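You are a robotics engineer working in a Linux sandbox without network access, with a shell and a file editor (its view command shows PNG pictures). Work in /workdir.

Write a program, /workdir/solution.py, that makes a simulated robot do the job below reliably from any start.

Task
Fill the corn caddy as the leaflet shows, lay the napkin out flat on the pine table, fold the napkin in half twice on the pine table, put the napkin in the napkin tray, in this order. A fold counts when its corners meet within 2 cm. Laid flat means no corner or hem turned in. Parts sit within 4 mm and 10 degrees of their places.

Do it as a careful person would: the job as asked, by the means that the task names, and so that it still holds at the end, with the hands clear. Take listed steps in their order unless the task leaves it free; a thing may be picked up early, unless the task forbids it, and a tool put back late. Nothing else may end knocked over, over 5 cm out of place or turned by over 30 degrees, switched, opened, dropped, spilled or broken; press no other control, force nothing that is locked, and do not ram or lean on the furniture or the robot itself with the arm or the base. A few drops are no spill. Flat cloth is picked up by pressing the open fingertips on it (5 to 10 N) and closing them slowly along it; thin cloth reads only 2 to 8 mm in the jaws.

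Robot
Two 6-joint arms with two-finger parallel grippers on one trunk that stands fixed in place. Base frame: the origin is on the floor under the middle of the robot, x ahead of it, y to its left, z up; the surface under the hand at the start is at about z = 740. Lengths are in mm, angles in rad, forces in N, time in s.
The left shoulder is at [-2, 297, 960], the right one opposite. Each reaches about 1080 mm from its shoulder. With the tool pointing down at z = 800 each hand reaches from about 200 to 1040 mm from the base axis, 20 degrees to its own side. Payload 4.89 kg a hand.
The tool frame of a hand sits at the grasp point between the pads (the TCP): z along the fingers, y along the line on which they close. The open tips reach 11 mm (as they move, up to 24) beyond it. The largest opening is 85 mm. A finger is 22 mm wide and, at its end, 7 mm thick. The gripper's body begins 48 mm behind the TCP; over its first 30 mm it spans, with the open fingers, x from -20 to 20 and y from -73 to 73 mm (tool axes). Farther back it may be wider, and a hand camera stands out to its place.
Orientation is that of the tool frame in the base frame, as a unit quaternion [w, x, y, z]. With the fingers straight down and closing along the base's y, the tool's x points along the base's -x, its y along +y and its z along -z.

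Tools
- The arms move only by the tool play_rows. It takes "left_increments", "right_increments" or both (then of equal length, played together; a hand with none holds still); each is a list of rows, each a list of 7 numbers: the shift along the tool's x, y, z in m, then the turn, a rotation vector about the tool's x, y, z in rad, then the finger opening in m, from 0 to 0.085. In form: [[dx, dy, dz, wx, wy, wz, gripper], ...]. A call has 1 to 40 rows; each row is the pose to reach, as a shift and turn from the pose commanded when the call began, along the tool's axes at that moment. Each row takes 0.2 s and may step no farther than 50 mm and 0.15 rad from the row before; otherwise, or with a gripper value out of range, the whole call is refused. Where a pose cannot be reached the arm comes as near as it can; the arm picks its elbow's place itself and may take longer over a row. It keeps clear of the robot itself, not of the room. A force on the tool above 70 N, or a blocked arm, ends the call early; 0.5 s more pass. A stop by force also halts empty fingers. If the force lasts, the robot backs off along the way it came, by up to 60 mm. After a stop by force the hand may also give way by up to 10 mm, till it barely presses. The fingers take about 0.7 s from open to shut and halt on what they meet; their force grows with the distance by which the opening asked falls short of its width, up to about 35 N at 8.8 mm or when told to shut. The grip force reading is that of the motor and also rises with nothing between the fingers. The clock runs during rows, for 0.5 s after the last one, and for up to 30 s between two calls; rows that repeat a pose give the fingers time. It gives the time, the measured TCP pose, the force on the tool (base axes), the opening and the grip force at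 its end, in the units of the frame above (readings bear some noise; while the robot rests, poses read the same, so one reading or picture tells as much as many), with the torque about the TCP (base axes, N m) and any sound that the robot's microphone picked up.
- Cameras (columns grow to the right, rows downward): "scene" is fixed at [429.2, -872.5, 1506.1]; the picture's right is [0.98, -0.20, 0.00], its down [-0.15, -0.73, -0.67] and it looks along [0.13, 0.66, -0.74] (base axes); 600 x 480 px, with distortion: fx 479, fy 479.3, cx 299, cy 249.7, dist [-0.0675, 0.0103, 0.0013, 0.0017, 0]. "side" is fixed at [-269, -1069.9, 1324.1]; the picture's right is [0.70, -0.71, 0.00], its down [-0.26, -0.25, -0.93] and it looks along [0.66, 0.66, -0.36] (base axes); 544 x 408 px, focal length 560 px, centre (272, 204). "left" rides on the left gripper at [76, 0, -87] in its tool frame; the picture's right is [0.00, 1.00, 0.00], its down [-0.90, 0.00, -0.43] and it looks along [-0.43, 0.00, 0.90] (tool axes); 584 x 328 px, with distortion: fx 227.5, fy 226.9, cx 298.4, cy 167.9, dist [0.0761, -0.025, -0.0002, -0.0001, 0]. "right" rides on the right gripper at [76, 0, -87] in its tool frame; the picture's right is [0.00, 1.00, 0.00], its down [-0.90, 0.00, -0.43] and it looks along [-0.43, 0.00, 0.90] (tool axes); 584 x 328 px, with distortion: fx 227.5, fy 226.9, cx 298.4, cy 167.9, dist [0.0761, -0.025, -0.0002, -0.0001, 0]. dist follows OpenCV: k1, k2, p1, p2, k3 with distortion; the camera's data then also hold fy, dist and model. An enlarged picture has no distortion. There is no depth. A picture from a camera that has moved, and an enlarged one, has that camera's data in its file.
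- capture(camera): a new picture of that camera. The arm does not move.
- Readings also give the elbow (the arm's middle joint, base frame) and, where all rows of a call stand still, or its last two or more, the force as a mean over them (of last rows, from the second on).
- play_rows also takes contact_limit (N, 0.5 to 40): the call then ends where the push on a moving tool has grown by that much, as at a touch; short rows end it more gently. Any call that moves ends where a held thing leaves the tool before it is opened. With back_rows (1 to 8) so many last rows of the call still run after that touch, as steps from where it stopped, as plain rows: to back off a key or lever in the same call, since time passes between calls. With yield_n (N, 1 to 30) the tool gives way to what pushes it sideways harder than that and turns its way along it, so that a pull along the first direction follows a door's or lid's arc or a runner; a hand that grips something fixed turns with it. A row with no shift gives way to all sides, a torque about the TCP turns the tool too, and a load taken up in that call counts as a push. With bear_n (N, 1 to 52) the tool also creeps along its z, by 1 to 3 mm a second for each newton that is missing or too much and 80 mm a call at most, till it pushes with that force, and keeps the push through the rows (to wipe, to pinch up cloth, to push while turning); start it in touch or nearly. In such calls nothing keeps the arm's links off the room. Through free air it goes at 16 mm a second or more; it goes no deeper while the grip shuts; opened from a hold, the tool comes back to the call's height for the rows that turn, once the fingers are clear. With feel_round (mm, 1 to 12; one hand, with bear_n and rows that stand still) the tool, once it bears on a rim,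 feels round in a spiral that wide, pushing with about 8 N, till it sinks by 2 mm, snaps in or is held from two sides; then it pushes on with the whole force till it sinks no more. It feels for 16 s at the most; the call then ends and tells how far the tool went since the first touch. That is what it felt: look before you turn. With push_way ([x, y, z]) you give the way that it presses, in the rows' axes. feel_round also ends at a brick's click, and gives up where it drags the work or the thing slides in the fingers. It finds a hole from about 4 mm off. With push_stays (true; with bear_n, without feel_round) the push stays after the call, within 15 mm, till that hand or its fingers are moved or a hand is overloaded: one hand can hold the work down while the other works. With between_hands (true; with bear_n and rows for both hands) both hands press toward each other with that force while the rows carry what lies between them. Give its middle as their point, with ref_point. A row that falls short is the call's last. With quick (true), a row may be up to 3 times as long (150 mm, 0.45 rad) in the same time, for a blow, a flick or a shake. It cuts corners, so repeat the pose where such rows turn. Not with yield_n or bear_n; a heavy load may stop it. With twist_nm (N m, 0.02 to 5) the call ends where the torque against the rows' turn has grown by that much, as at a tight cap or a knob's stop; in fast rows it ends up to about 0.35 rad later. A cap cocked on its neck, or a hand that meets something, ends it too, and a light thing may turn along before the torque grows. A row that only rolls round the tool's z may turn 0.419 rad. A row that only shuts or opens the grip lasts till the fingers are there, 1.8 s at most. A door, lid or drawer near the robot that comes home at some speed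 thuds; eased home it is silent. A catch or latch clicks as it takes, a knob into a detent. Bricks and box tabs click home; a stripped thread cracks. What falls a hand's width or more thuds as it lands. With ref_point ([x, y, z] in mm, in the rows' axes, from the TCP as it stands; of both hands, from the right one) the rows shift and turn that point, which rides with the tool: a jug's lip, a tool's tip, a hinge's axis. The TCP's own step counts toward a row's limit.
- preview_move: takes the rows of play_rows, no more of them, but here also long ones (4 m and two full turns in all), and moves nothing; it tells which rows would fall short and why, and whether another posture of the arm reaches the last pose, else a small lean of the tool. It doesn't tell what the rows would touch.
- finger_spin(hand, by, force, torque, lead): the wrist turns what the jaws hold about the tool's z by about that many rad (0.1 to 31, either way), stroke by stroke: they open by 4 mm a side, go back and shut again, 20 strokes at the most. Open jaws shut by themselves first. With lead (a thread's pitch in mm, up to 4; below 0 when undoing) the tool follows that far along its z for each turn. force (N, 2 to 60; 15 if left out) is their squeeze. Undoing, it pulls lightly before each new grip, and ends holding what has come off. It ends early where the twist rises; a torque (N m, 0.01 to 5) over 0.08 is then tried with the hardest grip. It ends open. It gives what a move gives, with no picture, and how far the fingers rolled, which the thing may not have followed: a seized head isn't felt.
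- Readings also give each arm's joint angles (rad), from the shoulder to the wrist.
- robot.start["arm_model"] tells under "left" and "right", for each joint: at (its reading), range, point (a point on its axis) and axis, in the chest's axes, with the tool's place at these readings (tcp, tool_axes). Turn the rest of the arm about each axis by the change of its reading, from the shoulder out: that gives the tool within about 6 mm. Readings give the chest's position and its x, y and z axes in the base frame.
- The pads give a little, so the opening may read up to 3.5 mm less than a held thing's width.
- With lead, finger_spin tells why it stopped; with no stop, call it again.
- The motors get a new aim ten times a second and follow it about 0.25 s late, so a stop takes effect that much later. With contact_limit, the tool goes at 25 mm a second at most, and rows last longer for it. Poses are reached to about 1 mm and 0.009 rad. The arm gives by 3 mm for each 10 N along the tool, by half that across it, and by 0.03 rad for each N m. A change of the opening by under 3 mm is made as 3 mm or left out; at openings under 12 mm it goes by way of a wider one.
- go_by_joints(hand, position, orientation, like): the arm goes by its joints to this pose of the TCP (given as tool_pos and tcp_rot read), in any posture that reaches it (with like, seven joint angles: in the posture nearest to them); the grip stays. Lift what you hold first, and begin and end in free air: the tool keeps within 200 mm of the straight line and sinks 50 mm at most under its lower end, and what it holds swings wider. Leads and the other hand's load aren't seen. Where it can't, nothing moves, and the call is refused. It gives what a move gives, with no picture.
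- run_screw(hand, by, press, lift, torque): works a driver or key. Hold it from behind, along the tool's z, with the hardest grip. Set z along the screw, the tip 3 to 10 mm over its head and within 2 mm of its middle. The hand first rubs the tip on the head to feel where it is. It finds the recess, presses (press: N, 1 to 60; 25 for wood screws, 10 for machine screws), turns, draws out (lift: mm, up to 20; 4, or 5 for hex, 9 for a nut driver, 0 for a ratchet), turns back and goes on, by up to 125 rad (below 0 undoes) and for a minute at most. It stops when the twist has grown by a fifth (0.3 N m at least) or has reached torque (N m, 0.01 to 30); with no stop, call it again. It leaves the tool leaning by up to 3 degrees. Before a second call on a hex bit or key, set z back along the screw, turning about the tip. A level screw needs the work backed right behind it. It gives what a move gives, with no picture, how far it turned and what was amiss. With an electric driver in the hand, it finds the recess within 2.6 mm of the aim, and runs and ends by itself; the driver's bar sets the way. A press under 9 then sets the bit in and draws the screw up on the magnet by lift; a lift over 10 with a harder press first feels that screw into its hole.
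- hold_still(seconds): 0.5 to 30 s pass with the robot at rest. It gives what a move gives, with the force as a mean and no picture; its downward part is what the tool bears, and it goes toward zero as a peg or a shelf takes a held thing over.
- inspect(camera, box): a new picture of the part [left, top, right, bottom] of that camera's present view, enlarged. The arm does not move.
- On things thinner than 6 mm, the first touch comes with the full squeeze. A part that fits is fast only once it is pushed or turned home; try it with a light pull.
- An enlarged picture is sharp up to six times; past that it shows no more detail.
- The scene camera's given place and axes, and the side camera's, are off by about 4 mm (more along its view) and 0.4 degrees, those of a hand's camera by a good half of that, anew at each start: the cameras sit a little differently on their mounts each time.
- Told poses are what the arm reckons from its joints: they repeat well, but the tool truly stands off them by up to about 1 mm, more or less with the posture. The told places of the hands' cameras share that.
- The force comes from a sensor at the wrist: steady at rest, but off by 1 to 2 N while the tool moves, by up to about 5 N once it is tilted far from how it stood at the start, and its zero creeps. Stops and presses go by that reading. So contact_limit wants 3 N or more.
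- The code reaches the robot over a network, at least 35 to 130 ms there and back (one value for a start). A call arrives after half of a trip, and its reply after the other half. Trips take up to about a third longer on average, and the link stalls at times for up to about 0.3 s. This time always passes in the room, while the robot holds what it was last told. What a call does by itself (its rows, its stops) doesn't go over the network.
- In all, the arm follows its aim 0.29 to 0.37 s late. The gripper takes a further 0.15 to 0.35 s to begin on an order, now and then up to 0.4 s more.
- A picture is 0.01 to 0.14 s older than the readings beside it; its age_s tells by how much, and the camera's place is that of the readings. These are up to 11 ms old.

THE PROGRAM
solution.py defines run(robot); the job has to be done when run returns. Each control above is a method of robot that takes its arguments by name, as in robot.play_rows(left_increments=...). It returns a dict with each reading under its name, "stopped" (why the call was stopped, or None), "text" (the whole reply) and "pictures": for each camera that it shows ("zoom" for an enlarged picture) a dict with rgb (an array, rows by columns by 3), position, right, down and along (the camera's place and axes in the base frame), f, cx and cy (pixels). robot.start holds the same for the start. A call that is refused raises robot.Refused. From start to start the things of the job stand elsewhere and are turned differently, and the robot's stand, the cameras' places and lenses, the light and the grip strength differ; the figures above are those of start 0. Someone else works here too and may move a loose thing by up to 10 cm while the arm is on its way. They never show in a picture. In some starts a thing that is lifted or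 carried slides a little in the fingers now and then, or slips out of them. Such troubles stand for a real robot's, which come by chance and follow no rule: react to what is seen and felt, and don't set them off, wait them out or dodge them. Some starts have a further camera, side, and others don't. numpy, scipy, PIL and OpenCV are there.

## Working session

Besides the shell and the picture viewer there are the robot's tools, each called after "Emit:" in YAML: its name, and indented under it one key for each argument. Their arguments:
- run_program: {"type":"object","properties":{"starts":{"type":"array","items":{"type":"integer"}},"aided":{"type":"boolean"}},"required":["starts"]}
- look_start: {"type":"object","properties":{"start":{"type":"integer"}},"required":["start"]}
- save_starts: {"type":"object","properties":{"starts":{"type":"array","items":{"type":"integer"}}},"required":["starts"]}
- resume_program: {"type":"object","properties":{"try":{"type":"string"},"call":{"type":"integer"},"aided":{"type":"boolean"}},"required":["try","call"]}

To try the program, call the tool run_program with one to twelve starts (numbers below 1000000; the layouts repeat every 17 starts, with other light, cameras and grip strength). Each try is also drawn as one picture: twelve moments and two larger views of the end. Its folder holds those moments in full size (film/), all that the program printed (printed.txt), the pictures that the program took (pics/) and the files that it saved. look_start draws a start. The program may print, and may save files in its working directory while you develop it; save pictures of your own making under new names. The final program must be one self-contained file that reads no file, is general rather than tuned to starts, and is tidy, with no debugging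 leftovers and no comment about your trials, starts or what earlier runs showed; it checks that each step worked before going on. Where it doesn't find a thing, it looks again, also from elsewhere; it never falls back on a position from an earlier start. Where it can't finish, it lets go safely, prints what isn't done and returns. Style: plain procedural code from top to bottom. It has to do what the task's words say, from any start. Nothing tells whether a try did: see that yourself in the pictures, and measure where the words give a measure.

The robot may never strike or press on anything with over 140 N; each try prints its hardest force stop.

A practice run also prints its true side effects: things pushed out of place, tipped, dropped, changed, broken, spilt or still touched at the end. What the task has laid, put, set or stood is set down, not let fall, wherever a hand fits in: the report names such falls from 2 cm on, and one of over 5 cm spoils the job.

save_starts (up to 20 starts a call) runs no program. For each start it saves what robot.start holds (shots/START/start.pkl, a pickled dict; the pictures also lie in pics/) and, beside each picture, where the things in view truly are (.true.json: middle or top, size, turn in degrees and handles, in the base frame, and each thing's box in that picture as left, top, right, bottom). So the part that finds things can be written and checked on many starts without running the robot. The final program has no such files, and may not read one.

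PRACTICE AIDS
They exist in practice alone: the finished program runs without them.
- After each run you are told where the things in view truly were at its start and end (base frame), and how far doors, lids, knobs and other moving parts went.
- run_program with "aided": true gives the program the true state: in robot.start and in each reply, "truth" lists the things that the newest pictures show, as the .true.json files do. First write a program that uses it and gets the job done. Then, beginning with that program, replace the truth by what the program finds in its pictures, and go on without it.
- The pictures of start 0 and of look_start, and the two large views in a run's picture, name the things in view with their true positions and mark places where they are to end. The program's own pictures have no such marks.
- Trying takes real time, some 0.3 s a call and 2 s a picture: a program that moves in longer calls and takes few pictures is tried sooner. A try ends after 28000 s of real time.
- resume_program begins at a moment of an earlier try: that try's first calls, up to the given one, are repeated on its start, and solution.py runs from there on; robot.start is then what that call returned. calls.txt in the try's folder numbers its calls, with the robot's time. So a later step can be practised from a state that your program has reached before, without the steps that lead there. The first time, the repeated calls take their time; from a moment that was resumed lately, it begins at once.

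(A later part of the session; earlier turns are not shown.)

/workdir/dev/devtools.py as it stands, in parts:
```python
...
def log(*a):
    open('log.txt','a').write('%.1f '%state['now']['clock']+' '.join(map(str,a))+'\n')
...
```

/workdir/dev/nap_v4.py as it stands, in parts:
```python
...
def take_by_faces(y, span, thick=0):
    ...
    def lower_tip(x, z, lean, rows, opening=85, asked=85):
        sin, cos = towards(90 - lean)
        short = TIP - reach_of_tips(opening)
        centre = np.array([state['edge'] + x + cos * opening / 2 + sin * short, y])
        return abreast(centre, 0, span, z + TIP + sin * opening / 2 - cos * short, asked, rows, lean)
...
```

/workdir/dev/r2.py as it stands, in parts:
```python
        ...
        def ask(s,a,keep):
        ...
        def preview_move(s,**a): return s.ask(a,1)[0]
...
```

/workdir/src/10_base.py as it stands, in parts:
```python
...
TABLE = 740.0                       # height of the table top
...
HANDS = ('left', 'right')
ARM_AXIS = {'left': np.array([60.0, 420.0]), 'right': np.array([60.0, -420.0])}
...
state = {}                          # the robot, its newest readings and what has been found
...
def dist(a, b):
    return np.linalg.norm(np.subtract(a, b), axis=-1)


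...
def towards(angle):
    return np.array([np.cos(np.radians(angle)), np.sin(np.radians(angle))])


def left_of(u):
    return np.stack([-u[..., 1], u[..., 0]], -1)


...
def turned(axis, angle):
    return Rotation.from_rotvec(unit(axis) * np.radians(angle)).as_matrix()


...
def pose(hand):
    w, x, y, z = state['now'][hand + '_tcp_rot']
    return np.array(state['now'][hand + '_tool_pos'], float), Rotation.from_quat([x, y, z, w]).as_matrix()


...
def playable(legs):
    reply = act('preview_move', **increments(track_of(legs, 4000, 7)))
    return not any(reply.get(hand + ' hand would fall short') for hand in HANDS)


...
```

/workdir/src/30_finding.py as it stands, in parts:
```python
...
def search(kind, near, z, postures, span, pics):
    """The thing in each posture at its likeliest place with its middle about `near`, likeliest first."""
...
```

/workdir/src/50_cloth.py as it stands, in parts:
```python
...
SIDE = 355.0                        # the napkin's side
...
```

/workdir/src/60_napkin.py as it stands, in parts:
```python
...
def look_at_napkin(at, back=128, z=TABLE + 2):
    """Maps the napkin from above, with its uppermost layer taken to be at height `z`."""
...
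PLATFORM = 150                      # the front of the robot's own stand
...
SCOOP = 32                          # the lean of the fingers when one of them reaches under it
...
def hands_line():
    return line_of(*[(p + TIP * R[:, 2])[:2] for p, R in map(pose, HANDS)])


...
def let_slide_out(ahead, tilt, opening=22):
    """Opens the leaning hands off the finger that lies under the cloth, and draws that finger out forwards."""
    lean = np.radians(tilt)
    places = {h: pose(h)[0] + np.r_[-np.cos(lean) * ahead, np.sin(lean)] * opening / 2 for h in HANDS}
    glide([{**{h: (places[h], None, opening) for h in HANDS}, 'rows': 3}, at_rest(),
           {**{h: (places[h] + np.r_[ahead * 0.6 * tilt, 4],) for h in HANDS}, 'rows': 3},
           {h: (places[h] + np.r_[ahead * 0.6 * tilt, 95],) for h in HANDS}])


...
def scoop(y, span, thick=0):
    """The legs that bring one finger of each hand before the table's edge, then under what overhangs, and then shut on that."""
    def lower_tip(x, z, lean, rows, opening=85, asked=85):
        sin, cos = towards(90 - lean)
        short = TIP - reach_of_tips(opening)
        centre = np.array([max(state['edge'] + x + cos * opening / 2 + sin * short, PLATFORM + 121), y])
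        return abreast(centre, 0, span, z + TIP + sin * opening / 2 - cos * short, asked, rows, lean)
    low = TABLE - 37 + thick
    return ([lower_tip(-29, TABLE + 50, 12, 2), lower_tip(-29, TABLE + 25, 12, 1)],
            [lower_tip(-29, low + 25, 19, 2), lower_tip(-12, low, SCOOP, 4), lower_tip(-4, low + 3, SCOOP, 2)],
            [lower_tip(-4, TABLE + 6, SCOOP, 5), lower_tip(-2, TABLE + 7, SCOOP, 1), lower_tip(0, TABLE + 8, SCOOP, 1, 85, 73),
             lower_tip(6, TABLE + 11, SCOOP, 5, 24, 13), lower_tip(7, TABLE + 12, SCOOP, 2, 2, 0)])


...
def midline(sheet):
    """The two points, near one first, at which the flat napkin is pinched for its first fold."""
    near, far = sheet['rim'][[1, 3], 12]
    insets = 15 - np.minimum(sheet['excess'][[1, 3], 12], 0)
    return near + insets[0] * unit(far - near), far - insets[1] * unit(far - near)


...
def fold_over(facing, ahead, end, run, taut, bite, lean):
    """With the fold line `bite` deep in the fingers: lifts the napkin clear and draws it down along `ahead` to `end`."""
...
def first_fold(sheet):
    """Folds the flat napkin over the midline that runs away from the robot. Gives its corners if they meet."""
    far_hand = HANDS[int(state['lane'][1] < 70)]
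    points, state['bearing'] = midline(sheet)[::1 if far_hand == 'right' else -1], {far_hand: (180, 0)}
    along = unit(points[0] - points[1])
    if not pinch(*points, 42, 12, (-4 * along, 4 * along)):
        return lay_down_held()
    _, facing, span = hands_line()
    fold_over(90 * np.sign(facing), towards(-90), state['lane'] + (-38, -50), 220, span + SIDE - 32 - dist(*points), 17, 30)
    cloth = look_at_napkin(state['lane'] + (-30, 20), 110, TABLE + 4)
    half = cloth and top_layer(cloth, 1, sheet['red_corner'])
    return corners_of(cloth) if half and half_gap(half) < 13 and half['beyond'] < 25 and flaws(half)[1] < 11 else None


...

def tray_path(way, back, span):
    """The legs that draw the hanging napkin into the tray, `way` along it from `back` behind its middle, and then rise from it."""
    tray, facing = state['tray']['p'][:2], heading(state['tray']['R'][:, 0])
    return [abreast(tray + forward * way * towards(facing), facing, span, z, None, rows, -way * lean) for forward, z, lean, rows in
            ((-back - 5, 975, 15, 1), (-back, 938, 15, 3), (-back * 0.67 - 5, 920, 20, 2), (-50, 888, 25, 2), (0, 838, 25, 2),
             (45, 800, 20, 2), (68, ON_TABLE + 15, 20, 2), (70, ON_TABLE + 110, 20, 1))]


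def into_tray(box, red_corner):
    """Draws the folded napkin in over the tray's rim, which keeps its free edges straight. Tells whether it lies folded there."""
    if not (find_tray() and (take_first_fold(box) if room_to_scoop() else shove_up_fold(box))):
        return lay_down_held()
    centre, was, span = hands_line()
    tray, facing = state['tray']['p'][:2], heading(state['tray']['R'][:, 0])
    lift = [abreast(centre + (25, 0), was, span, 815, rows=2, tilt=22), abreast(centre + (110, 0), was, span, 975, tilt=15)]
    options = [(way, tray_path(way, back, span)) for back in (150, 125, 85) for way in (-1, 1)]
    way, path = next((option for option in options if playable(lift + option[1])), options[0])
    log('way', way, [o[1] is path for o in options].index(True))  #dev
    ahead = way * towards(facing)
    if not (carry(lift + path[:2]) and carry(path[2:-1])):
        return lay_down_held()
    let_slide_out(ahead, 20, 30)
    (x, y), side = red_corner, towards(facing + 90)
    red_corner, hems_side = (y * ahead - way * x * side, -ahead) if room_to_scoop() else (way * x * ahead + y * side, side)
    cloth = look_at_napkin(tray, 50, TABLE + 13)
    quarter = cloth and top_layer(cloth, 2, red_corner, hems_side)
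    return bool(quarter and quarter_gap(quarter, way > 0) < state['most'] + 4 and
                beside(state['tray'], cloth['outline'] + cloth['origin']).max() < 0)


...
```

```bash
cd /workdir && sed -n 308,402p src/60_napkin.py; cat dev/r2.py; cat dev/n1.py; cat dev/devtools.py
```

```text
    return best and best[1:]


def choose_tips(cloth, way):
    """The hands' points near two tips of a heap that have all the rest on one side, and the way to that rest."""
    points, sharp = tips(cloth)
    best = None
    for i in range(len(points)):
        for j in range(i):
            along = unit(points[i] - points[j])
            inward = left_of(along) * np.sign((cloth['middle'] - points[i]) @ left_of(along))
            score = sharp[i] + sharp[j] + ((cloth['outline'] - points[i]) @ inward).min() / 200 + way * inward[0] / 8 + np.random.rand() / 12
            if dist(points[i], points[j]) > 140 and (best is None or score > best[0]):
                pair = hands_for(*[footing(cloth, p + 36 * unit(cloth['middle'] - p), along, 44) for p in points[[i, j]]])
                if pair:
                    best = score, pair, inward, False
    return best and best[1:]


def fetch(cloth):
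    """Takes the napkin by one hand, from the table or out of the tray, and drapes it along the lane."""
    depth = cv2.distanceTransform(cloth['mask'], cv2.DIST_L2, 5)
    spots = np.argwhere(depth > min(30, depth.max() - 1))[:, ::-1]
    places = spots + cloth['origin']
    room = np.clip(np.maximum(room_at(places), -beside(state['tray'], places) - 11), 0, 45)
    place = places[np.argmax(8 * room + dist(spots, cloth['middle']) + (spots @ np.random.randn(2)) / 8)]
    hand, other = sorted(HANDS, key=lambda h: dist(place, ARM_AXIS[h]))
    log('FETCH', hand, place.round())  #dev
    hurry([{other: aside(other, 1050), hand: (at_height(place, 950), down(-90 if hand == 'left' else 90), 52)},
           {hand: (at_height(place, 805),)}])
    glide([{hand: (at_height(place, ON_TABLE - 4),)}], contact_limit=4)
    press_shut([hand], 10)
    glide([{hand: (at_height(place, 1120),)}], carrying=True)
    lay_down_held()


def in_lane(x, z, span, tilt=0, rows=1):
    """A leg with both hands abreast in the lane, `x` behind the table's edge."""
    return abreast(np.array([state['edge'] + x, state['lane'][1]]), 0, span, z, None, rows, tilt)


def over_the_edge(span, length):
    """The legs that lower the hanging napkin in front of the table and start it back over the edge, so that its end trails."""
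    z = TABLE + TIP + length - 80
    return [in_lane(-25, z, span, -15, 3), in_lane(70, z + 10, span, -15, 3), in_lane(180, z - 15, span, -15, 3)]


def spread(points, inward, whole_side, heap):
    """Lifts the napkin by two points and drapes it along the lane. Gives the way it was drawn along x, or 0.

    Where the fingers can't reach under the table's edge, a whole near side is drawn back to hang over that edge.
    """
    along = unit(points[0] - points[1])
    way = -1 if whole_side and inward[0] > 0.5 and not room_to_scoop() and np.random.rand() < 0.8 else 1
    if not pinch(*points, 44 if heap else 40, 9, (3 * inward - 4 * along, 3 * inward + 4 * along)):
        lay_down_held()
        return 0
    centre, facing, span = hands_line()
    x, top, tilt = (416, 1095, 0) if way < 0 else (-25, 1100 if whole_side else 1185, -15)
    over = centre + 90 * inward
    over[0] = np.clip(over[0], state['edge'] + 35, state['edge'] + 370)
    held = carry([abreast(centre + 20 * inward, facing, span - 5, 830, rows=2), abreast(over, 0.7 * facing, span - 6, 1060),
                  in_lane(x, top, max(span - 7, 150), tilt)], step=70, turn=0.22, quick=True)
    if held and not whole_side:
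        glide([in_lane(x, top, SIDE - 5, tilt)], contact_limit=3)
        span = hands_line()[2] - 6
    if way < 0:
        legs = [in_lane(x, 1070, span - 4, rows=2), in_lane(38, 810, span - 3, -15), in_lane(-12, ON_TABLE + 9, span - 2, -20, 2)]
    else:
        end = 375 if heap else 400
        legs = over_the_edge(span - 4, 290 if whole_side else 340) + [
            in_lane(end - 40, 818, span - 3, -5), in_lane(end, 806, span - 2, rows=2), in_lane(end - 18, ON_TABLE + 2, span - 2, rows=3)]
    if not (held and carry(legs)):
        lay_down_held()
        return 0
    open_and_rise(44)
    return way


def end_hem(cloth, way, inset, least):
    """The ends, left one first, of a hem of that least length that faces `way` along x, and two points `inset` behind it to press on."""
    for _, a, b, straight in hems(cloth) if cloth['share'] > 0.48 else []:
        inward = left_of(unit(b - a))
        if -way * inward[0] > 0.8 and dist(a, b) > least and straight > 0.8:
            ends = []
            for p, q in ((a, b), (b, a))[::-way]:
                along, off = (cloth['outline'] - p) @ unit(q - p), (cloth['outline'] - p) @ inward
                ends.append(p + inward * np.median(off[(along > 10) & (along < 40) & (off < 40)]))
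            ends = np.array(ends) + cloth['origin']
            lines = [p + inset * inward + np.arange(18, 60, 2)[:, None] * unit(q - p) for p, q in (ends, ends[::-1])]
            return ends, [line[np.argmax(clearance(line) > 16)] for line in lines]
    return None


def turn_over(ends, points):
import inspect as _i
def run(robot):
    scene(robot,0); state.update(up=2,most=99); hurry([in_lane(160,1000,320)]); real={h:pose(h) for h in HANDS}; now=dict(state['now'])
    for no in range(17):
        state['now']=now
        try: layout(no)
        except IndexError: log('scene',no,'unknown'); continue
        one(robot,real)
def one(robot,real):
    global look_at_napkin, find_tray, peek
    lane=state['lane'].copy()
    class V:
        def __init__(s): s.now=dict(state['now'])
        def ask(s,a,keep):
            rows={}
            for h in HANDS:
                p,R=pose(h); r=np.array(a.get(h+'_increments') or [[0]*7]*len(a.get('left_increments') or a['right_increments']))
                r=r[::-1][::keep][::-1]; P,Q=real[h]
                way=[(at_height((P+p)/2,max(p[2],950)),Q),(p,R)]+[(p+R@x[:3]*1000,R@Rotation.from_rotvec(x[3:6]).as_matrix()) for x in r]
                rows[h+'_increments']=[[*(Q.T@(u-P)/1000).tolist(),*Rotation.from_matrix(Q.T@U).as_rotvec().tolist(),0.02] for u,U in way]
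                rows[h]=way
            return robot.preview_move(**{k:v for k,v in rows.items() if k not in HANDS}),rows
        def preview_move(s,**a): return s.ask(a,1)[0]
        def play_rows(s,**a):
            r,rows=s.ask(a,1 if len(a.get('left_increments') or a['right_increments'])<30 else 2)
            for l in r['text'].split('\n'):
                if 'fall short' in l:
                    k=int(re.search(r'\(row (\d+)',l).group(1))-1; h=l.split()[0]
                    if k>1: log('SHORT',[f.function for f in _i.stack()[3:7] if f.function not in ('glide','hurry','carry')][0],h,rows[h][k][0].round(),l[l.index('(row'):].split('; no')[0].split('; ano')[0])
            n=dict(s.now)
            for h in HANDS:
                p,R=rows[h][-1]; q=Rotation.from_matrix(R).as_quat(); n[h+'_tool_pos']=p; n[h+'_tcp_rot']=[q[3],*q[:3]]
                if a.get(h+'_increments'): n[h+'_width']=max(a[h+'_increments'][-1][6]*1000,2.5)
            n['stopped']=None; n['text']=''; s.now=n; return n
    state['robot']=V()
    src=[3,7,8,9,10]; base='044_start6'; o=np.array([584,-45])
    if not room_to_scoop(): src=[1,2,3,4,5,6,7,8]; base='044_start11'; o=np.array([433,-4])
    def look_at_napkin(at,back=128,z=0):
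        look_down(HANDS[int(at[1] < state['lane'][1] + 150)],at,back)
        if not src: return None
        d=np.load('/workdir/runs/%s/map%02d.npz'%(base,src.pop(0))); c=cloth_map(d['rgb'],d['seen'],not src); c['origin']=d['o']+lane-o; return c
    def find_tray(): state['lane']=lane.copy(); return True
    peek=lambda *a:0
    log('RESULT',put_napkin_away())
def dev_keep(pic): pass
def run(robot):
    begin(robot); no=startno(robot)
    i=[0,2,3,6,7,8,10,11,12,13,14,16].index(no)
    state.update(seated=list(range(7)),loose=[],board=[],failed=[],limit=1500,up=[2,9,15][i%3],most=30)
    hurry([{'left':([420,430,1080],down(-20),85)}])
    any(find_caddy() and calibrate() for k in range(3)); survey()
    log('RESULT',put_napkin_away())


import json, os
STARTS={(600,0):0,(555,78):1,(560,-1):2,(560,20):3,(554,83):4,(547,122):5,(558,54):6,(553,91):7,(556,72):8,(640,119):9,(560,8):10,(560,4):11,(561,15):12,(560,-8):13,(643,106):14,(557,60):15,(620,-22):16}
def startno(robot):
    p=robot.start['left_tool_pos']
    return STARTS[min(STARTS,key=lambda k:np.hypot(k[0]-p[0],k[1]-p[1]))]
def log(*a):
    open('log.txt','a').write('%.1f '%state['now']['clock']+' '.join(map(str,a))+'\n')
def info():
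    return str([np.round(pose(h)[0]).astype(int).tolist() for h in HANDS]).replace(' ','')+' '+str([width(h) for h in HANDS])
def truth(name):
    return [t for t in state.get('truth') or [] if t['name']==name]
def gaps():
    n=truth('napkin')
    if not n: return None
    k=np.array(n[0]['own_corners'])
    return [round(float(dist(k[i],k[j]))) for i,j in ((0,1),(2,3),(1,2),(3,0),(0,2),(1,3))]
def layers():
    n=truth('napkin')
    if not n: return ''
    k=np.array(n[0]['own_corners']); g=gaps()
    if max(g)<70: return 'Q%d '%max(g)+str((k-np.r_[k[:,:2].mean(0),740]).round().astype(int).tolist()).replace(' ','')
    for pairs in (((0,1),(2,3)),((1,2),(3,0))):
        if max(dist(k[i],k[j]) for i,j in pairs)<70:
            return 'H '+str([(k[i]-k[j]).round().astype(int).tolist() for i,j in sorted(pairs,key=lambda p:-k[p[0],0])]).replace(' ','')
    return 'z '+str([int(p[2]-740) for p in k]).replace(' ','') if n[0]['lies_open']>.88 else ''
def dev_view(rgb,seen,o,c):
    n=truth('napkin'); state['k']=state.get('k',0)+1; state['true_corners']=np.array(n[0]['own_corners']) if n else None
    np.savez_compressed('map%02d.npz'%state['k'],rgb=rgb,seen=seen,o=o,true=np.array(n[0]['own_corners']) if n else 0,open=n[0]['lies_open'] if n else 0)
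    if not c: log('VIEW',state['k'],'none'); return
    fs=top_layer(c,0) if c['share']>.8 else None
    log('VIEW %d=%.2f'%(state['k'],c['share']),'(%.2f)'%n[0]['lies_open'] if n and c['share']>.88 else '','f%d/%d'%flaws(fs) if fs else '',layers(),'real',round(time.time()-state['t0']))
def dev_tray(t,low):
    q=[x for x in truth('napkin tray') if 'top' in x]
    log('tray',t['p'][:2].round(),'met %.2f'%t['met'],q and (t['p'][:2]-q[0]['top'][:2]).round(1),'lane',state['lane'].round(),'width',round(2*(state['lane'][1]-low)))
def dev_late():
    return time.time()-state['t0']>state.get('limit',1e9)
def begin(robot):
    state.update(robot=robot,now=robot.start,truth=robot.start.get('truth'),t0=time.time())
    state['opening']={h:(lambda w:0 if w<15 else min(w,85))(robot.start[h+'_width']) for h in HANDS}
    if all(h in robot.start['pictures'] for h in HANDS): state['lenses']={h:(robot.start['pictures'][h],pose(h)) for h in HANDS}
    state['mount']={h:np.zeros(6) for h in HANDS}; state['bearing']={}
def shot(tag):
    p=enlarge('left',[150,100,446,270]); cv2.imwrite('s%02d_%s.jpg'%(state['k'],tag),p['rgb'][...,::-1])
def scene_shot(tag):
    m=hands_line()[0]; u=project(state['robot'].start['pictures']['scene'],at_height(m,830))
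    p=enlarge('scene',[u[0]-80,u[1]-64,u[0]+80,u[1]+64]); cv2.imwrite('c%02d_%s.jpg'%(state['k'],tag),p['rgb'][...,::-1])
def corner_shots(c,fs):
    import pickle; pic=capture('right'); out=[]
    for q in fs['corners']:
        u=project(pic,at_height(q,741)); u=np.clip(u,(56,32),(527,295)); out.append(enlarge('right',[u[0]-55,u[1]-31,u[0]+55,u[1]+31]))
    pickle.dump((out,fs['rim'],state['true_corners']),open('corners%02d.pkl'%state['k'],'wb'))
def peek(tag,hand='left'):
    state['n']=state.get('n',0)+1
    p=enlarge(hand,[170,95,426,250]); cv2.imwrite('p%02d_%s.jpg'%(state['n'],tag),p['rgb'][...,::-1]); n=truth('napkin'); log(tag,info(),n and str((np.array(n[0]['own_corners'])-np.r_[hands_line()[0],740]).round().astype(int).tolist()).replace(' ',''),round(time.time()-state['t0']))
def resumed():
    p=pose('right')[0]; state['lane']=p[:2]+(0,52)
    rgb,seen,o=top_map(state['robot'].start['pictures']['zoom'],state['lane']); c=cloth_map(rgb,seen); c['origin']=o
    return c
def tray_view():
    t=state['tray'][0]
    hurry([{'right':(at_height(state['lane']+(0,-200),1000),down(90),85),'left':([t[0],t[1]+52,1050],down(-90),85)},{'left':()}])
    rgb,seen,o=top_map(enlarge('left',[105,0,490,216]),t,z=748.); c=cloth_map(rgb,seen); c and c.update(origin=o); dev_view(rgb,seen,o,c)
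def counter(tag):
    for k in range(1000):
        try: os.mkdir('/tmp/%s_%d'%(tag,k)); return k
        except FileExistsError: pass
def scene(robot,no):
    import glob
    begin(robot); state['lenses']={h:(capture(h),pose(h)) for h in HANDS}
    layout(no)
def layout(no):
    import glob
    t=[json.load(open(f)) for k in (no,no+17,no+34) for f in glob.glob(f'/workdir/shots/{k}/pics/*.true.json')]; t=sum([x if isinstance(x,list) else x.get('things',x) for x in t],[])
    get=lambda n,k:[x for x in t if x['name']==n and k in x][0]
    mk=lambda kind,x,extra=0:thing(kind,at_height(x['centre'],TABLE),turned(UP,x['yaw']+extra))
    state['edge']=get('pine table','top')['top'][0]-395
    state['tray']=mk('tray',get('napkin tray','centre')); state['tray']['R']=turned(UP,wrap(get('napkin tray','centre')['yaw'],90))
    state['caddy']=mk('caddy',get('corn caddy','centre')); state['board']=[mk('board',get('seasoning board','centre'))]
    low=max(b['p'][1]+np.abs(b['R'][1])@footprint(b) for b in (state['caddy'],*state['board'])); tray=state['tray']
    state['lane']=np.array([state['edge']+230,(low+tray['p'][1]-np.abs(tray['R'][1])@footprint(tray))/2])
    log('scene',no,state['edge'],state['lane'].round(),tray['p'][:2],round(heading(tray['R'][:,0])))
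def rel():
    n=truth('napkin')
    return n and str((np.array(n[0]['own_corners'])-(state['edge'],round(state['lane'][1]),740)).round().astype(int).tolist()).replace(' ','')
```

```bash
cd /workdir && cat src/10_base.py; cat build.sh; cat dev/sum.sh; cat dev/caddytools.py
```

```text
"""Fills the corn caddy, then spreads the napkin, folds it twice and lays it in its tray.

Lengths are in mm and angles in degrees, in the base frame.
"""
import re
import time  #dev

import cv2
import numpy as np
from scipy import ndimage, optimize
from scipy.spatial.transform import Rotation

TABLE = 740.0                       # height of the table top
TIP = 24.0                          # shut fingertips reach this far beyond the TCP
HANDS = ('left', 'right')
ARM_AXIS = {'left': np.array([60.0, 420.0]), 'right': np.array([60.0, -420.0])}
UP = np.array([0.0, 0.0, 1.0])

state = {}                          # the robot, its newest readings and what has been found


# ---------------------------------------------------------------- geometry

def unit(v):
    return np.asarray(v, float) / (np.linalg.norm(v, axis=-1, keepdims=True) + 1e-12)


def dist(a, b):
    return np.linalg.norm(np.subtract(a, b), axis=-1)


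def heading(v):
    return np.degrees(np.arctan2(v[1], v[0]))


def towards(angle):
    return np.array([np.cos(np.radians(angle)), np.sin(np.radians(angle))])


def left_of(u):
    return np.stack([-u[..., 1], u[..., 0]], -1)


def wrap(angle, period=360):
    return (angle + period / 2) % period - period / 2


def at_height(p, z):
    return np.array([p[0], p[1], z], float)


def turned(axis, angle):
    return Rotation.from_rotvec(unit(axis) * np.radians(angle)).as_matrix()


def down(yaw, tilt=0):
    """The tool pointing down with its camera on the side opposite `yaw`; `tilt` swings the fingers towards `yaw`."""
    return turned(UP, yaw) @ np.diag([-1.0, 1.0, -1.0]) @ turned([0, 1, 0], -tilt)


# ---------------------------------------------------------------- moving

def act(name, **args):
    reply = getattr(state['robot'], name)(**args)
    if 'left_tool_pos' in reply:
        state['now'] = reply
    if 'truth' in reply: state['truth'] = reply['truth']  #dev
    if reply.get('stopped'): log('stopped', name, reply['stopped'][:230])  #dev
    return reply


def pose(hand):
    w, x, y, z = state['now'][hand + '_tcp_rot']
    return np.array(state['now'][hand + '_tool_pos'], float), Rotation.from_quat([x, y, z, w]).as_matrix()


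def width(hand):
    return state['now'][hand + '_width']


def track_of(legs, step, turn):
    """Cuts legs into rows. A leg maps a hand to (place, axes, opening), None for unchanged; 'rows' is its least length."""
    hands = [h for h in HANDS if any(h in leg for leg in legs)]
    last = {h: (*pose(h), state['opening'][h]) for h in hands}
    track = []
    for leg in legs:
        goal, spin, rows = {}, {}, leg.get('rows', 1)
        for h in hands:
            asked = (*leg.get(h, ()), None, None, None)
            goal[h] = [old if new is None else np.array(new, float) for old, new in zip(last[h], asked)]
            spin[h] = Rotation.from_matrix(last[h][1].T @ goal[h][1]).as_rotvec()
            rows = max(rows, int(np.ceil(max(dist(goal[h][0], last[h][0]) / step, np.linalg.norm(spin[h]) / turn))))
        for f in np.arange(1, rows + 1) / rows:
            track.append({h: (last[h][0] + (goal[h][0] - last[h][0]) * f,
                              last[h][1] @ Rotation.from_rotvec(spin[h] * f).as_matrix(),
                              last[h][2] + (goal[h][2] - last[h][2]) * f) for h in hands})
        last = goal
    return track


def increments(track):
    rows = {}
    for h in track[0]:
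        p, R = pose(h)
        rows[h + '_increments'] = [[*(R.T @ (row[h][0] - p) / 1000).tolist(),
                                    *Rotation.from_matrix(R.T @ row[h][1]).as_rotvec().tolist(),
                                    float(np.clip(row[h][2], 0, 85)) / 1000] for row in track]
    return rows


def glide(legs, step=45, turn=0.135, carrying=False, **options):
    """Plays the legs and tells whether they ran to their end, passing over a few rows that are out of reach.

    Only a hand that is carrying stops for a lost hold.
    """
    track, missed = track_of(legs, step, turn), 0
    while track:
        far = any(dist(track[0][h][0], pose(h)[0]) > 1.08 * step or
                  Rotation.from_matrix(pose(h)[1].T @ track[0][h][1]).magnitude() > 1.08 * turn for h in track[0])
        if far:
            track = track_of([track[0]], step, turn) + track[1:]
        part = track[:40]
        reply = act('play_rows', **increments(part), **options)
        stopped, short = reply['stopped'], re.search(r'out of reach.*', reply['text'])
        if short: log('FELL', info(), short.group()[42:190])  #dev
        row = re.search(r'row (\d+)', stopped or (short.group() if short else ''))
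        done = min(int(row.group(1)), len(part)) if row else len(part)
        for h, (_, _, opening) in part[done - 1].items():
            state['opening'][h] = float(opening)
        missed += bool(short)
        if missed > 4 or stopped and (carrying or 'left the tool' not in stopped):
            return False
        track = track[done - bool(stopped and done > 1):]
    return True


def playable(legs):
    reply = act('preview_move', **increments(track_of(legs, 4000, 7)))
    return not any(reply.get(hand + ' hand would fall short') for hand in HANDS)


def hurry(legs, **options):
    return glide(legs, step=100, turn=0.3, quick=True, **options)


# ---------------------------------------------------------------- pictures

def capture(camera):
    return act('capture', camera=camera)['pictures'][camera]


def enlarge(camera, box):
    return act('inspect', camera=camera, box=[int(round(b)) for b in box])['pictures']['zoom']


def lens(pic):
    K = np.array([[pic['f'], 0, pic['cx']], [0, pic.get('fy', pic['f']), pic['cy']], [0, 0, 1.0]])
    return K, np.array(pic.get('dist', [0.0] * 5), float), np.array([pic['right'], pic['down'], pic['along']], float)


def project(pic, points):
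    K, d, axes = lens(pic)
    c = (np.asarray(points, float) - pic['position']) @ axes.T
    z = np.maximum(c[..., 2], 1e-3)
    x, y = c[..., 0] / z, c[..., 1] / z
    r2 = np.minimum(x * x + y * y, 3.0)
    k = 1 + d[0] * r2 + d[1] * r2 * r2
    u = x * k + 2 * d[2] * x * y + d[3] * (r2 + 2 * x * x)
    v = y * k + d[2] * (r2 + 2 * y * y) + 2 * d[3] * x * y
    return np.stack([K[0, 0] * u + K[0, 2], K[1, 1] * v + K[1, 2]], -1)


def rays(pic, pixels):
    K, d, axes = lens(pic)
    n = cv2.undistortPoints(np.asarray(pixels, float).reshape(-1, 1, 2), K, d).reshape(-1, 2)
    v = np.c_[n, np.ones(len(n))] @ axes
    return v / np.linalg.norm(v, axis=1, keepdims=True)


def on_plane(pic, pixels, z):
    v = rays(pic, pixels)
    return pic['position'] + v * ((z - pic['position'][2]) / v[:, 2])[:, None]


def top_map(pic, centre, half=300, z=TABLE + 2):
    """The picture redrawn from straight above at 1 mm a pixel, where it has data, and the place of its first pixel."""
    g = np.arange(-half, half, dtype=float)
    X, Y = np.meshgrid(centre[0] + g, centre[1] + g)
    px = project(pic, np.dstack([X, Y, np.full_like(X, z)])).astype(np.float32)
    h, w = pic['rgb'].shape[:2]
    seen = (px[..., 0] > 0) & (px[..., 0] < w - 1) & (px[..., 1] > 0) & (px[..., 1] < h - 1)
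    return cv2.remap(pic['rgb'], px[..., 0], px[..., 1], cv2.INTER_LINEAR), seen, np.array(centre[:2], float) - half


def disc(r):
    return cv2.getStructuringElement(cv2.MORPH_ELLIPSE, (2 * r + 1, 2 * r + 1))


def smooth(img, sigma):
    return cv2.GaussianBlur(np.float32(img), (0, 0), sigma)


def grow(mask, r):
    return cv2.distanceTransform(np.uint8(~(mask > 0)), cv2.DIST_L2, 5) <= r


def local_mean(img, where, sigma):
    if not where.any():
        return np.zeros_like(img)
    return (smooth(img * where, sigma) + 1e-3 * img[where].mean()) / (smooth(where, sigma) + 1e-3)


def sample(img, points):
    p = np.round(points).astype(int)
    return img[np.clip(p[..., 1], 0, img.shape[0] - 1), np.clip(p[..., 0], 0, img.shape[1] - 1)]
#!/bin/bash
# build.sh files... -> solution.py (dev build)
cd /workdir; cat "$@" | grep -v '^ *#real ' > solution.py; python3 -c "import ast;ast.parse(open('solution.py').read())" && date
#!/bin/bash
for d in $(ls -d runs/$1_start* | sort -t t -k3 -n); do echo -n "${d##*_start}: "; grep -E "VIEW|DRAG|SMOOTH|FOLD|TRAY|LOST|PASS|TURN|STROKE|SHORT|FETCH|misfit|gap|RESULT|stopped" $d/log.txt | grep -v "force on the tool changed" | sed -E 's/^[0-9.]+ //; s/VIEW //; s/ +real [0-9]+//; s/stopped play_rows stopped in row [0-9]+//; s/the held thing.*/slip/; s/TURN.*/TURN/; s/PASS.*True, False.*/PW/; s/PASS.*True.$/PH/; s/PASS.*/P/; s/LOST.*/LOST/; s/FETCH.*/FETCH/; s/\.( |\])/\1/g; s/ +/ /g; s/\[ /[/' | cut -c1-75 | tr '\n' '|'; tail -1 $d/log.txt | cut -d' ' -f1 | tr '\n' ' '; grep -o 'real [0-9]*' $d/log.txt | tail -1; done
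import pickle
KIND={'salt shaker':'salt','chili shaker':'chili','lavender shaker':'lavender','butter cup':'cup','butter cup lid':'lid','corn holder':'holder','corn caddy':'caddy','seasoning board':'board'}
def dev_keep(pic):
    state.setdefault('kept',[]).append({**{k:v for k,v in pic.items()},'truth':state.get('truth'),'mount':state['mount'].copy(),'clock':state['now']['clock']})
def dev_found(kind,found): pass
def true_of(item):
    c=[t for t in state.get('truth') or [] if KIND.get(t['name'])==item['kind']]
    return min(c,key=lambda t:dist(t['centre'],middle(item))) if c else None
def dev_error(item):
    t=true_of(item)
    return '' if not t else 'ERR %s tilt %.0f/%d'%((middle(item)-t['centre']).round(1),np.degrees(np.arccos(min(1,item['R'][2,2]))),t['tilt'])
def dev_check(kind,item):
    t=item and true_of(item)
    if not item or (t and dist(t['centre'],middle(item))>5): log('DETECT',kind,item and (middle(item).round(),round(item['met'],2),round(item['like'],2)),t and t['centre'])
    return item
def dev_save():
    keep=[{k:(cv2.imencode('.png',v)[1] if k=='rgb' else v) for k,v in p.items()} for p in state.get('kept',[])]
    pickle.dump(keep,open('kept.pkl','wb'))
```

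```bash
cd /workdir && cat src/50_cloth.py; grep -E "scene|SHORT|splay|way" runs/049_start0/log.txt | cut -c1-220
```

```text
# ---------------------------------------------------------------- seeing the napkin

SIDE = 355.0                        # the napkin's side
CHECK = SIDE / 24                   # one square of its pattern


def cloth_map(rgb, seen, in_tray=False):
    """Finds the red and white napkin in a top map: its mask, red squares, outline and the run of its weave."""
    L = np.log(smooth(rgb, 1.2) + 4)
    bg, rg = L[..., 2] - L[..., 1], L[..., 0] - L[..., 1]
    lit = seen & (L[..., 0] > np.percentile(L[..., 0][seen], 70) - 0.6)
    wood = lit & (bg < np.percentile(bg[lit], 45))
    tint = bg + 1.3 * rg
    tint -= np.median(tint[wood])
    red = seen & (tint > 0.6) & (cv2.morphologyEx(tint, cv2.MORPH_TOPHAT, np.ones((25, 25))) > 0.5)
    peaks = red & (tint == cv2.dilate(tint, disc(7)))
    labels = cv2.connectedComponents(np.uint8(grow(red, 17)))[1]
    votes = np.bincount(labels[peaks], minlength=2)
    if votes.max() < 8:
        return None
    red &= labels == votes.argmax()
    level = np.median(tint[peaks & red])
    bright = L[..., 0] > local_mean(L[..., 0], red, 15) - 0.5
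    sure = seen & grow(red, 24) & bright & (tint > 0.24 * level)
    sure = cv2.morphologyEx(np.uint8(sure), cv2.MORPH_OPEN, disc(2)) > 0
    inner = ndimage.binary_fill_holes(~grow(~grow(sure, 10), 11))
    bare = seen & ~grow(sure, 14) & (np.abs(tint) < 0.2) & bright
    hi, lo = local_mean(bg, sure & ~red, 14), local_mean(bg, bare, 14)
    pale = seen & grow(sure, 17) & bright & (bg > (hi + lo) / 2) & (bg > lo + 0.06)
    sheen = (bg < np.median(bg[sure]) - 0.13) & (tint < 0.4 * level) & in_tray
    mask = ndimage.binary_fill_holes((pale | inner | (sure & (tint > 0.4 * level))) & ~sheen)
    n, labels, stats, _ = cv2.connectedComponentsWithStats(cv2.morphologyEx(np.uint8(mask), cv2.MORPH_OPEN, disc(3)))
    if n < 2:
        return None
    mask = np.uint8(labels == 1 + stats[1:, 4].argmax())
    inside = ~grow(mask == 0, 2)
    shade = np.exp(-rg)
    gy, gx = np.gradient(smooth((shade - local_mean(shade, inside, 15)) * inside, 3.5))
    saddle = (np.gradient(gx, axis=1) - np.gradient(gy, axis=0) + 2j * np.gradient(gx, axis=0)) * ~grow(mask == 0, 7)
    return {'mask': mask, 'red': (tint > 0.62 * level) & (mask > 0), 'outline': outline_of(mask),
            'weave': saddle * saddle / (np.abs(saddle) + 1e-9), 'share': mask.sum() / SIDE ** 2,
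            'middle': np.array(ndimage.center_of_mass(mask))[::-1], 'cut': (grow(mask, 3) & ~seen).any()}


def outline_of(mask):
    """The outline at even steps of 2 mm, with the inside on its left."""
    P = max(cv2.findContours(mask, cv2.RETR_EXTERNAL, cv2.CHAIN_APPROX_NONE)[0], key=len)[:, 0].astype(float)
    if cv2.contourArea(P.astype(np.float32), True) < 0:
        P = P[::-1]
    P = ndimage.gaussian_filter1d(np.vstack([P, P[:1]]), 1.0, axis=0, mode='wrap')
    along = np.r_[0, np.cumsum(dist(P[1:], P[:-1]))]
    at = np.arange(0, along[-1], 2.0)
    return np.c_[np.interp(at, along, P[:, 0]), np.interp(at, along, P[:, 1])]


def hems(cloth):
    """Straight stretches of the outline that run with the weave, best first: (score, one end, other end, fit)."""
    P = cloth['outline']
    along = np.roll(P, -6, 0) - np.roll(P, 6, 0)
    along /= np.linalg.norm(along, axis=1, keepdims=True) + 1e-9
    band = P[:, None] + np.arange(8, 24, 3)[None, :, None] * left_of(along)[:, None]
    weave = ndimage.gaussian_filter1d(sample(cloth['weave'], band).sum(1), 6, mode='wrap')
    skew = np.degrees(np.abs(np.angle(weave * np.exp(-4j * np.arctan2(along[:, 1], along[:, 0]))))) / 4
    good = np.clip((17 - skew) / 8, -1, 1)
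    ends = {int(dist(P, v).argmin()) for v in cv2.approxPolyDP(P.astype(np.float32)[:, None], 3, True)[:, 0]}
    found = []
    for i in ends:
        for j in ends:
            length, run = dist(P[i], P[j]), np.arange(i, j + (j < i) * len(P) + 1) % len(P)
            if length < 120 or 2 * len(run) > min(1.13 * length, SIDE + 25):
                continue
            if (along[run[6:-6]] @ unit(P[j] - P[i])).min() > 0.72:
                fit = good[run[5:-5]].mean()
                found.append((2 * len(run) * fit, P[i], P[j], fit))
    return sorted(found, key=lambda hem: -hem[0])


def tips(cloth):
    """The pointed places of the outline and how pointed they are."""
    round_ = disc(35).astype(np.float32)
    sharp = 1 - sample(cv2.filter2D(np.float32(cloth['mask']), -1, round_ / round_.sum()), cloth['outline'])
    peak = (sharp == ndimage.maximum_filter1d(sharp, 27, mode='wrap')) & (sharp > 0.55)
    return cloth['outline'][peak], sharp[peak]


def red_grid(cloth):
    """The red squares that hang together as one grid: their columns and rows, and their middles."""
    core = cv2.erode(np.uint8(cloth['red']), np.ones((3, 3)))
    _, _, stats, middles = cv2.connectedComponentsWithStats(core, connectivity=4)
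    middles = middles[1:][(stats[1:, 4] > 12) & (stats[1:, 4] < 400)]
    if len(middles) < 9:
        return np.zeros((1, 2), int), np.zeros((1, 2))
    u = towards(np.degrees(np.angle(cloth['weave'].sum())) / 4) * 2 * CHECK
    first = int(dist(middles, middles.mean(0)).argmin())
    found, used, todo = {(0, 0): middles[first]}, {first}, [((0, 0), np.array([u, left_of(u)]))]
    for key, steps in todo:
        for axis, sign in ((0, 1), (0, -1), (1, 1), (1, -1)):
            beside = (key[0] + sign * (axis == 0), key[1] + sign * (axis == 1))
            off = dist(middles, found[key] + sign * steps[axis])
            k = int(off.argmin())
            if beside not in found and k not in used and off[k] <= 9:
                new = steps.copy()
                new[axis] = (steps[axis] + sign * (middles[k] - found[key])) / 2
                found[beside] = middles[k]
                used.add(k)
                todo.append((beside, new))
    keys = np.array(list(found))
    return keys - keys.min(0), np.array(list(found.values()))


def on_cloth(known, seen, wanted):
    """Where the cloth's own points `wanted` lie, going by the nearby points `known` that are `seen`."""
    places = []
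    for point in np.reshape(wanted, (-1, 2)):
        r = dist(known, point)
        weight = np.exp((r.min() - r) / 22)[:, None]
        places.append(np.linalg.lstsq(np.c_[np.ones(len(r)), known - point] * weight, seen * weight, rcond=None)[0][0])
    return np.array(places)


def top_layer(cloth, folds=0, red_corner=None, across=(0, 1)):
    """The uppermost layer of a napkin folded so many times, going by its squares; None if they don't all show.

    Gives its rim side by side, anticlockwise from the side that faces `across`, and how far the whole napkin stands out
    beyond each point of it (below 0 where cloth is missing). One corner of a layer is red: knowing which tells it from those beneath.
    """
    keys, seen = red_grid(cloth)
    extent = keys.max(0) + 1
    count = np.array([[12, 12], [6, 12], [6, 6]][folds])[np.argsort(np.argsort(extent))]
    if (np.abs(extent - count) > (folds > 0)).any():
        return None
    to_checks = np.linalg.lstsq(np.c_[seen, np.ones(len(seen))], 2.0 * keys, rcond=None)[0]
    centring = count - 0.5 - np.percentile(cloth['outline'] @ to_checks[:2] + to_checks[2], [12, 88], axis=0).mean(0)
    odd = np.round(centring) % 2 if red_corner is None else 1.0 * (red_corner @ to_checks[:2] > 0)
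    known, size = (2 * (keys + np.round((centring - odd) / 2)) + odd + 0.5) * CHECK, 2 * count * CHECK
    whole = ((known > CHECK) & (known < size - CHECK)).all(1)
    if whole.sum() < 0.9 * (count - 1).prod():
        return None
    s = np.linspace(0, 1, 25)
    edge = np.vstack([np.c_[s, 0 * s], np.c_[0 * s + 1, s], np.c_[s[::-1], 0 * s + 1], np.c_[0 * s, s[::-1]]])
    rim = on_cloth(known[whole], seen[whole], edge * size).reshape(4, -1, 2)
    rim = np.roll(rim, -np.argmax(rim[:, 12] @ across), 0)
    depth = cv2.distanceTransform(cloth['mask'], cv2.DIST_L2, 5) - cv2.distanceTransform(1 - cloth['mask'], cv2.DIST_L2, 5)
    drawn = cv2.fillPoly(np.ones_like(cloth['mask']), [np.int32(np.round(rim.reshape(-1, 2)))], 0)
    return {'rim': rim + cloth['origin'], 'excess': sample(depth, rim), 'red_corner': np.sign(to_checks[:2] @ (2 * odd - 1)),
            'beyond': sample(cv2.distanceTransform(drawn, cv2.DIST_L2, 5), cloth['outline']).max()}


def box_of(cloth):
    """The corners of the four straight sides that fit the outline."""
    P = cloth['outline']
    box = cv2.boxPoints(cv2.minAreaRect(P.astype(np.float32))).astype(float)
    normals, offsets = [], []
    for a, b in zip(box, np.roll(box, -1, 0)):
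        along, off = (P - a) @ unit(b - a), np.abs((P - a) @ left_of(unit(b - a)))
        side = P[(along > 15) & (along < dist(a, b) - 15) & (off < 35)]
        line = cv2.fitLine(np.float32(side if len(side) > 8 else [a, b]), cv2.DIST_HUBER, 0, 0.01, 0.01).ravel()
        normals.append(left_of(line[:2]))
        offsets.append(left_of(line[:2]) @ line[2:])
    return np.array([np.linalg.lstsq(np.array([normals[k - 1], normals[k]]), [offsets[k - 1], offsets[k]], rcond=None)[0]
                     for k in range(4)])
0.0 scene 0 353.0 [583. -40.] [516. 309.] -6
3.1 scene 0 353.0 [583. -40.] [516. 309.] -6
3.1 splay 0
3.1 way -1 0
3.1 scene 1 403.0 [633.  -0.] [548. 330.] -8
3.1 splay 0
3.1 SHORT fold_over right [756. 170. 948.] (row 13: joint 3 at its end (1 is at the shoulder); short by 36.0 mm and 0.0 rad
3.1 way -1 0
3.1 scene 2 353.0 [583. -92.] [514. 229.] -4
3.1 splay 8
3.1 SHORT let_slide_out left [761.  36. 846.] (row 11: joint 3 at its end (1 is at the shoulder); short by 21.0 mm and 0.0 rad
3.1 way -1 0
3.1 scene 3 353.0 [583. -77.] [521. 263.] -2
3.1 splay 8
3.1 SHORT let_slide_out left [761.  52. 876.] (row 12: joint 3 at its end (1 is at the shoulder); short by 11.0 mm and 0.0 rad
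3.1 way -1 0
3.1 scene 4 403.0 [633.  -5.] [568. 337.] 10
3.1 splay 0
3.1 SHORT fold_over right [756. 165. 948.] (row 13: joint 3 at its end (1 is at the shoulder); short by 32.0 mm and 0.0 rad
3.1 way -1 4
3.1 scene 5 403.0 [633.   2.] [577. 358.] 14
3.1 splay 0
3.1 SHORT fold_over right [765. 138. 948.] (row 12: joint 3 at its end (1 is at the shoulder); short by 8.0 mm and 0.0 rad
3.1 way -1 0
3.1 SHORT into_tray right [715. 293. 974.] (row 18: joint 3 at its end (1 is at the shoulder); short by 23.0 mm and 0.017 rad
3.1 scene 6 353.0 [583. -45.] [507. 288.] 9
3.1 splay 0
3.1 way -1 0
3.1 scene 7 403.0 [633. -53.] [552. 272.] -5
3.1 splay 0
3.1 SHORT let_slide_out left [782.  75. 816.] (row 10: joint 3 at its end (1 is at the shoulder); short by 11.0 mm and 0.0 rad
3.1 way -1 0
3.1 scene 8 353.0 [ 583. -110.] [535. 238.] 23
3.1 splay 8
3.1 SHORT let_slide_out left [761.  18. 785.] (row 9: joint 3 at its end (1 is at the shoulder); short by 5.0 mm and 0.0 rad
3.1 way -1 0
3.1 scene 9 303.0 [533. -48.] [477. 319.] 23
3.1 splay 8
3.1 way -1 0
3.1 SHORT into_tray left [391. 355. 791.] (row 11: the arm would meet the robot's body; short by 9.0 mm and 0.0 rad
3.1 scene 10 253.0 [ 483. -108.] [435. 234.] 19
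3.1 SHORT take_by_faces left [258.  -7. 773.] (row 16: the arm would meet the robot's body; short by 5.0 mm and 0.0 rad
3.1 SHORT take_by_faces right [ 258. -154.  773.] (row 16: the arm would meet the robot's body; short by 5.0 mm and 0.0 rad
3.1 SHORT take_by_faces left [258.  -9. 773.] (row 16: the arm would meet the robot's body; short by 5.0 mm and 0.0 rad
3.1 SHORT take_by_faces right [ 258. -143.  773.] (row 16: the arm would meet the robot's body; short by 5.0 mm and 0.0 rad
3.1 way -1 0
3.1 SHORT into_tray left [352. 276. 791.] (row 11: the arm would meet the robot's body; short by 10.0 mm and 0.0 rad
3.1 scene 11 203.0 [433.  -6.] [349. 335.] 7
3.1 SHORT spread left [199. 153. 777.] (row 17: the arm would meet the robot's body; short by 21.0 mm and 0.035 rad
3.1 SHORT spread right [ 199. -164.  777.] (row 17: the arm would meet the robot's body; short by 19.0 mm and 0.035 rad
3.1 way 1 5
3.1 scene 12 353.0 [583. -88.] [537. 252.] 0
3.1 splay 8
3.1 SHORT let_slide_out left [761.  40. 846.] (row 11: joint 3 at its end (1 is at the shoulder); short by 10.0 mm and 0.0 rad
3.1 way -1 0
3.1 scene 13 253.0 [483. -78.] [436. 259.] 0
3.1 SHORT take_by_faces left [258.  23. 773.] (row 16: the arm would meet the robot's body; short by 5.0 mm and 0.0 rad
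3.1 SHORT take_by_faces right [ 258. -123.  773.] (row 16: the arm would meet the robot's body; short by 5.0 mm and 0.0 rad
3.1 SHORT take_by_faces left [258.  22. 773.] (row 16: the arm would meet the robot's body; short by 5.0 mm and 0.0 rad
3.1 SHORT take_by_faces right [ 258. -112.  773.] (row 16: the arm would meet the robot's body; short by 5.0 mm and 0.0 rad
3.1 way -1 0
3.1 SHORT into_tray left [404. 326. 817.] (row 9: the arm would meet the robot's body; short by 8.0 mm and 0.017 rad
3.1 scene 14 253.0 [483.  18.] [388. 362.] 2
3.1 SHORT take_by_faces left [258. 120. 773.] (row 16: the arm would meet the robot's body; short by 5.0 mm and 0.0 rad
3.1 SHORT take_by_faces right [258. -27. 773.] (row 16: the arm would meet the robot's body; short by 5.0 mm and 0.0 rad
3.1 SHORT take_by_faces left [258. 118. 773.] (row 16: the arm would meet the robot's body; short by 5.0 mm and 0.0 rad
3.1 SHORT take_by_faces right [258. -16. 773.] (row 16: the arm would meet the robot's body; short by 5.0 mm and 0.0 rad
3.1 way -1 0
3.1 SHORT into_tray left [401. 429. 861.] (row 7: the arm would meet the robot's body; short by 16.0 mm and 0.0 rad
3.1 SHORT into_tray right [337. 293. 799.] (row 10: the arm would meet the other arm; short by 4.0 mm and 0.0 rad
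3.1 scene 15 353.0 [583. -59.] [529. 294.] -16
3.1 splay 0
3.1 way -1 0
3.1 scene 16 303.0 [533. -92.] [442. 249.] 5
3.1 splay 15
3.1 way 1 1
```

```bash
cd /workdir && python3 - <<'E'
import re
p='src/60_napkin.py'; s=open(p).read()
def rep(a,b):
    global s
    assert s.count(a)==1,(a,s.count(a)); s=s.replace(a,b)
rep("centre = np.array([max(state['edge'] + x + cos * opening / 2 + sin * short, PLATFORM + 121), y])","centre = np.array([state['edge'] + x + cos * opening / 2 + sin * short, y])")
rep("    low = TABLE - 37 + thick\n","    low, last = TABLE - 37 + thick, SCOOP - 7 * (state['edge'] < PLATFORM + 120)\n")
rep("lower_tip(6, TABLE + 11, SCOOP, 5, 24, 13), lower_tip(7, TABLE + 12, SCOOP, 2, 2, 0)])","lower_tip(6, TABLE + 11, last, 5, 24, 13), lower_tip(7, TABLE + 12, last, 2, 2, 0)])")
rep("""    places = {h: pose(h)[0] + np.r_[-np.cos(lean) * ahead, np.sin(lean)] * opening / 2 for h in HANDS}
""","""    places = {h: pose(h)[0] + np.r_[-np.cos(lean) * ahead, np.sin(lean)] * opening / 2 for h in HANDS}
    upright = turned([*left_of(ahead), 0], -0.6 * tilt)
""")
rep("{h: (places[h] + np.r_[ahead * 0.6 * tilt, 95],) for h in HANDS}])","{h: (places[h] + np.r_[ahead * 0.45 * tilt, 95], upright @ pose(h)[1]) for h in HANDS}])")
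rep("""    far_hand = HANDS[int(state['lane'][1] < 70)]
    points, state['bearing'] = midline(sheet)[::1 if far_hand == 'right' else -1], {far_hand: (180, 0)}
""","""    points, state['bearing'] = midline(sheet), {'right': (180, 0)}
""")
rep("""    _, facing, span = hands_line()
    fold_over(90 * np.sign(facing), towards(-90), state['lane'] + (-38, -50), 220, span + SIDE - 32 - dist(*points), 17, 30)
    cloth = look_at_napkin(state['lane'] + (-30, 20), 110, TABLE + 4)
""","""    end = state['lane'] + (-38, -50)
    end[1] = min(end[1], ARM_AXIS['right'][1] + np.sqrt(876 ** 2 - (end[0] + 100) ** 2) - 220)
    fold_over(90, towards(-90), end, 220, hands_line()[2] + SIDE - 32 - dist(*points), 17, 30)
    cloth = look_at_napkin(end + (8, 70), 110, TABLE + 4)
""")
rep("def tray_path(way, back, span):","def tray_path(span, way, back, leaning):")
rep("None, rows, -way * lean) for forward","None, rows, -way * leaning * lean) for forward")
rep("""    options = [(way, tray_path(way, back, span)) for back in (150, 125, 85) for way in (-1, 1)]
    way, path = next((option for option in options if playable(lift + option[1])), options[0])
    log('way', way, [o[1] is path for o in options].index(True))  #dev
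    ahead = way * towards(facing)
""","""    options = [(way, back, leaning) for back, leaning in ((150, 1), (125, 1), (150, 0.5), (85, 1), (85, 0.3)) for way in (-1, 1)]
    way, back, leaning = next((option for option in options if playable(lift + tray_path(span, *option))), options[-1])
    log('way', way, back, leaning)  #dev
    ahead, path = way * towards(facing), tray_path(span, way, back, leaning)
""")
rep("    let_slide_out(ahead, 20, 30)\n","    let_slide_out(ahead, 20 * leaning, 30)\n")
open(p,'w').write(s)
p='dev/r2.py'; s=open(p).read()
rep("for no in range(17):","for no in (1,5,7,8,9,10,11,13,14,16):")
rep("def preview_move(s,**a): return s.ask(a,1)[0]","""def preview_move(s,**a):
            r,rows=s.ask(a,1)
            for l in r['text'].split('\\n'):
                if 'fall short' in l:
                    k=int(re.search(r'\\(row (\\d+)',l).group(1))-1; h=l.split()[0]; log('   pre',h,rows[h][k][0].round(),l[l.index('(row'):].split('; no')[0].split('; ano')[0])
            return r""")
open(p,'w').write(s)
E
grep -n "'tray'" src/20_shapes.py; ./build.sh src/*.py dev/devtools.py dev/caddytools.py dev/r2.py; python3 dev/names.py
```

```text
91:    'tray': shape_of(slab(235, 235, 6, 'tan', 30))}
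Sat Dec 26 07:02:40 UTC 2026
undefined glob 2094
undefined V 2163
unused ['optimize', 'on_plane', 'fill_caddy', 'startno', 'shot', 'scene_shot', 'corner_shots', 'resumed', 'tray_view', 'counter', 'rel', 'dev_save']
```

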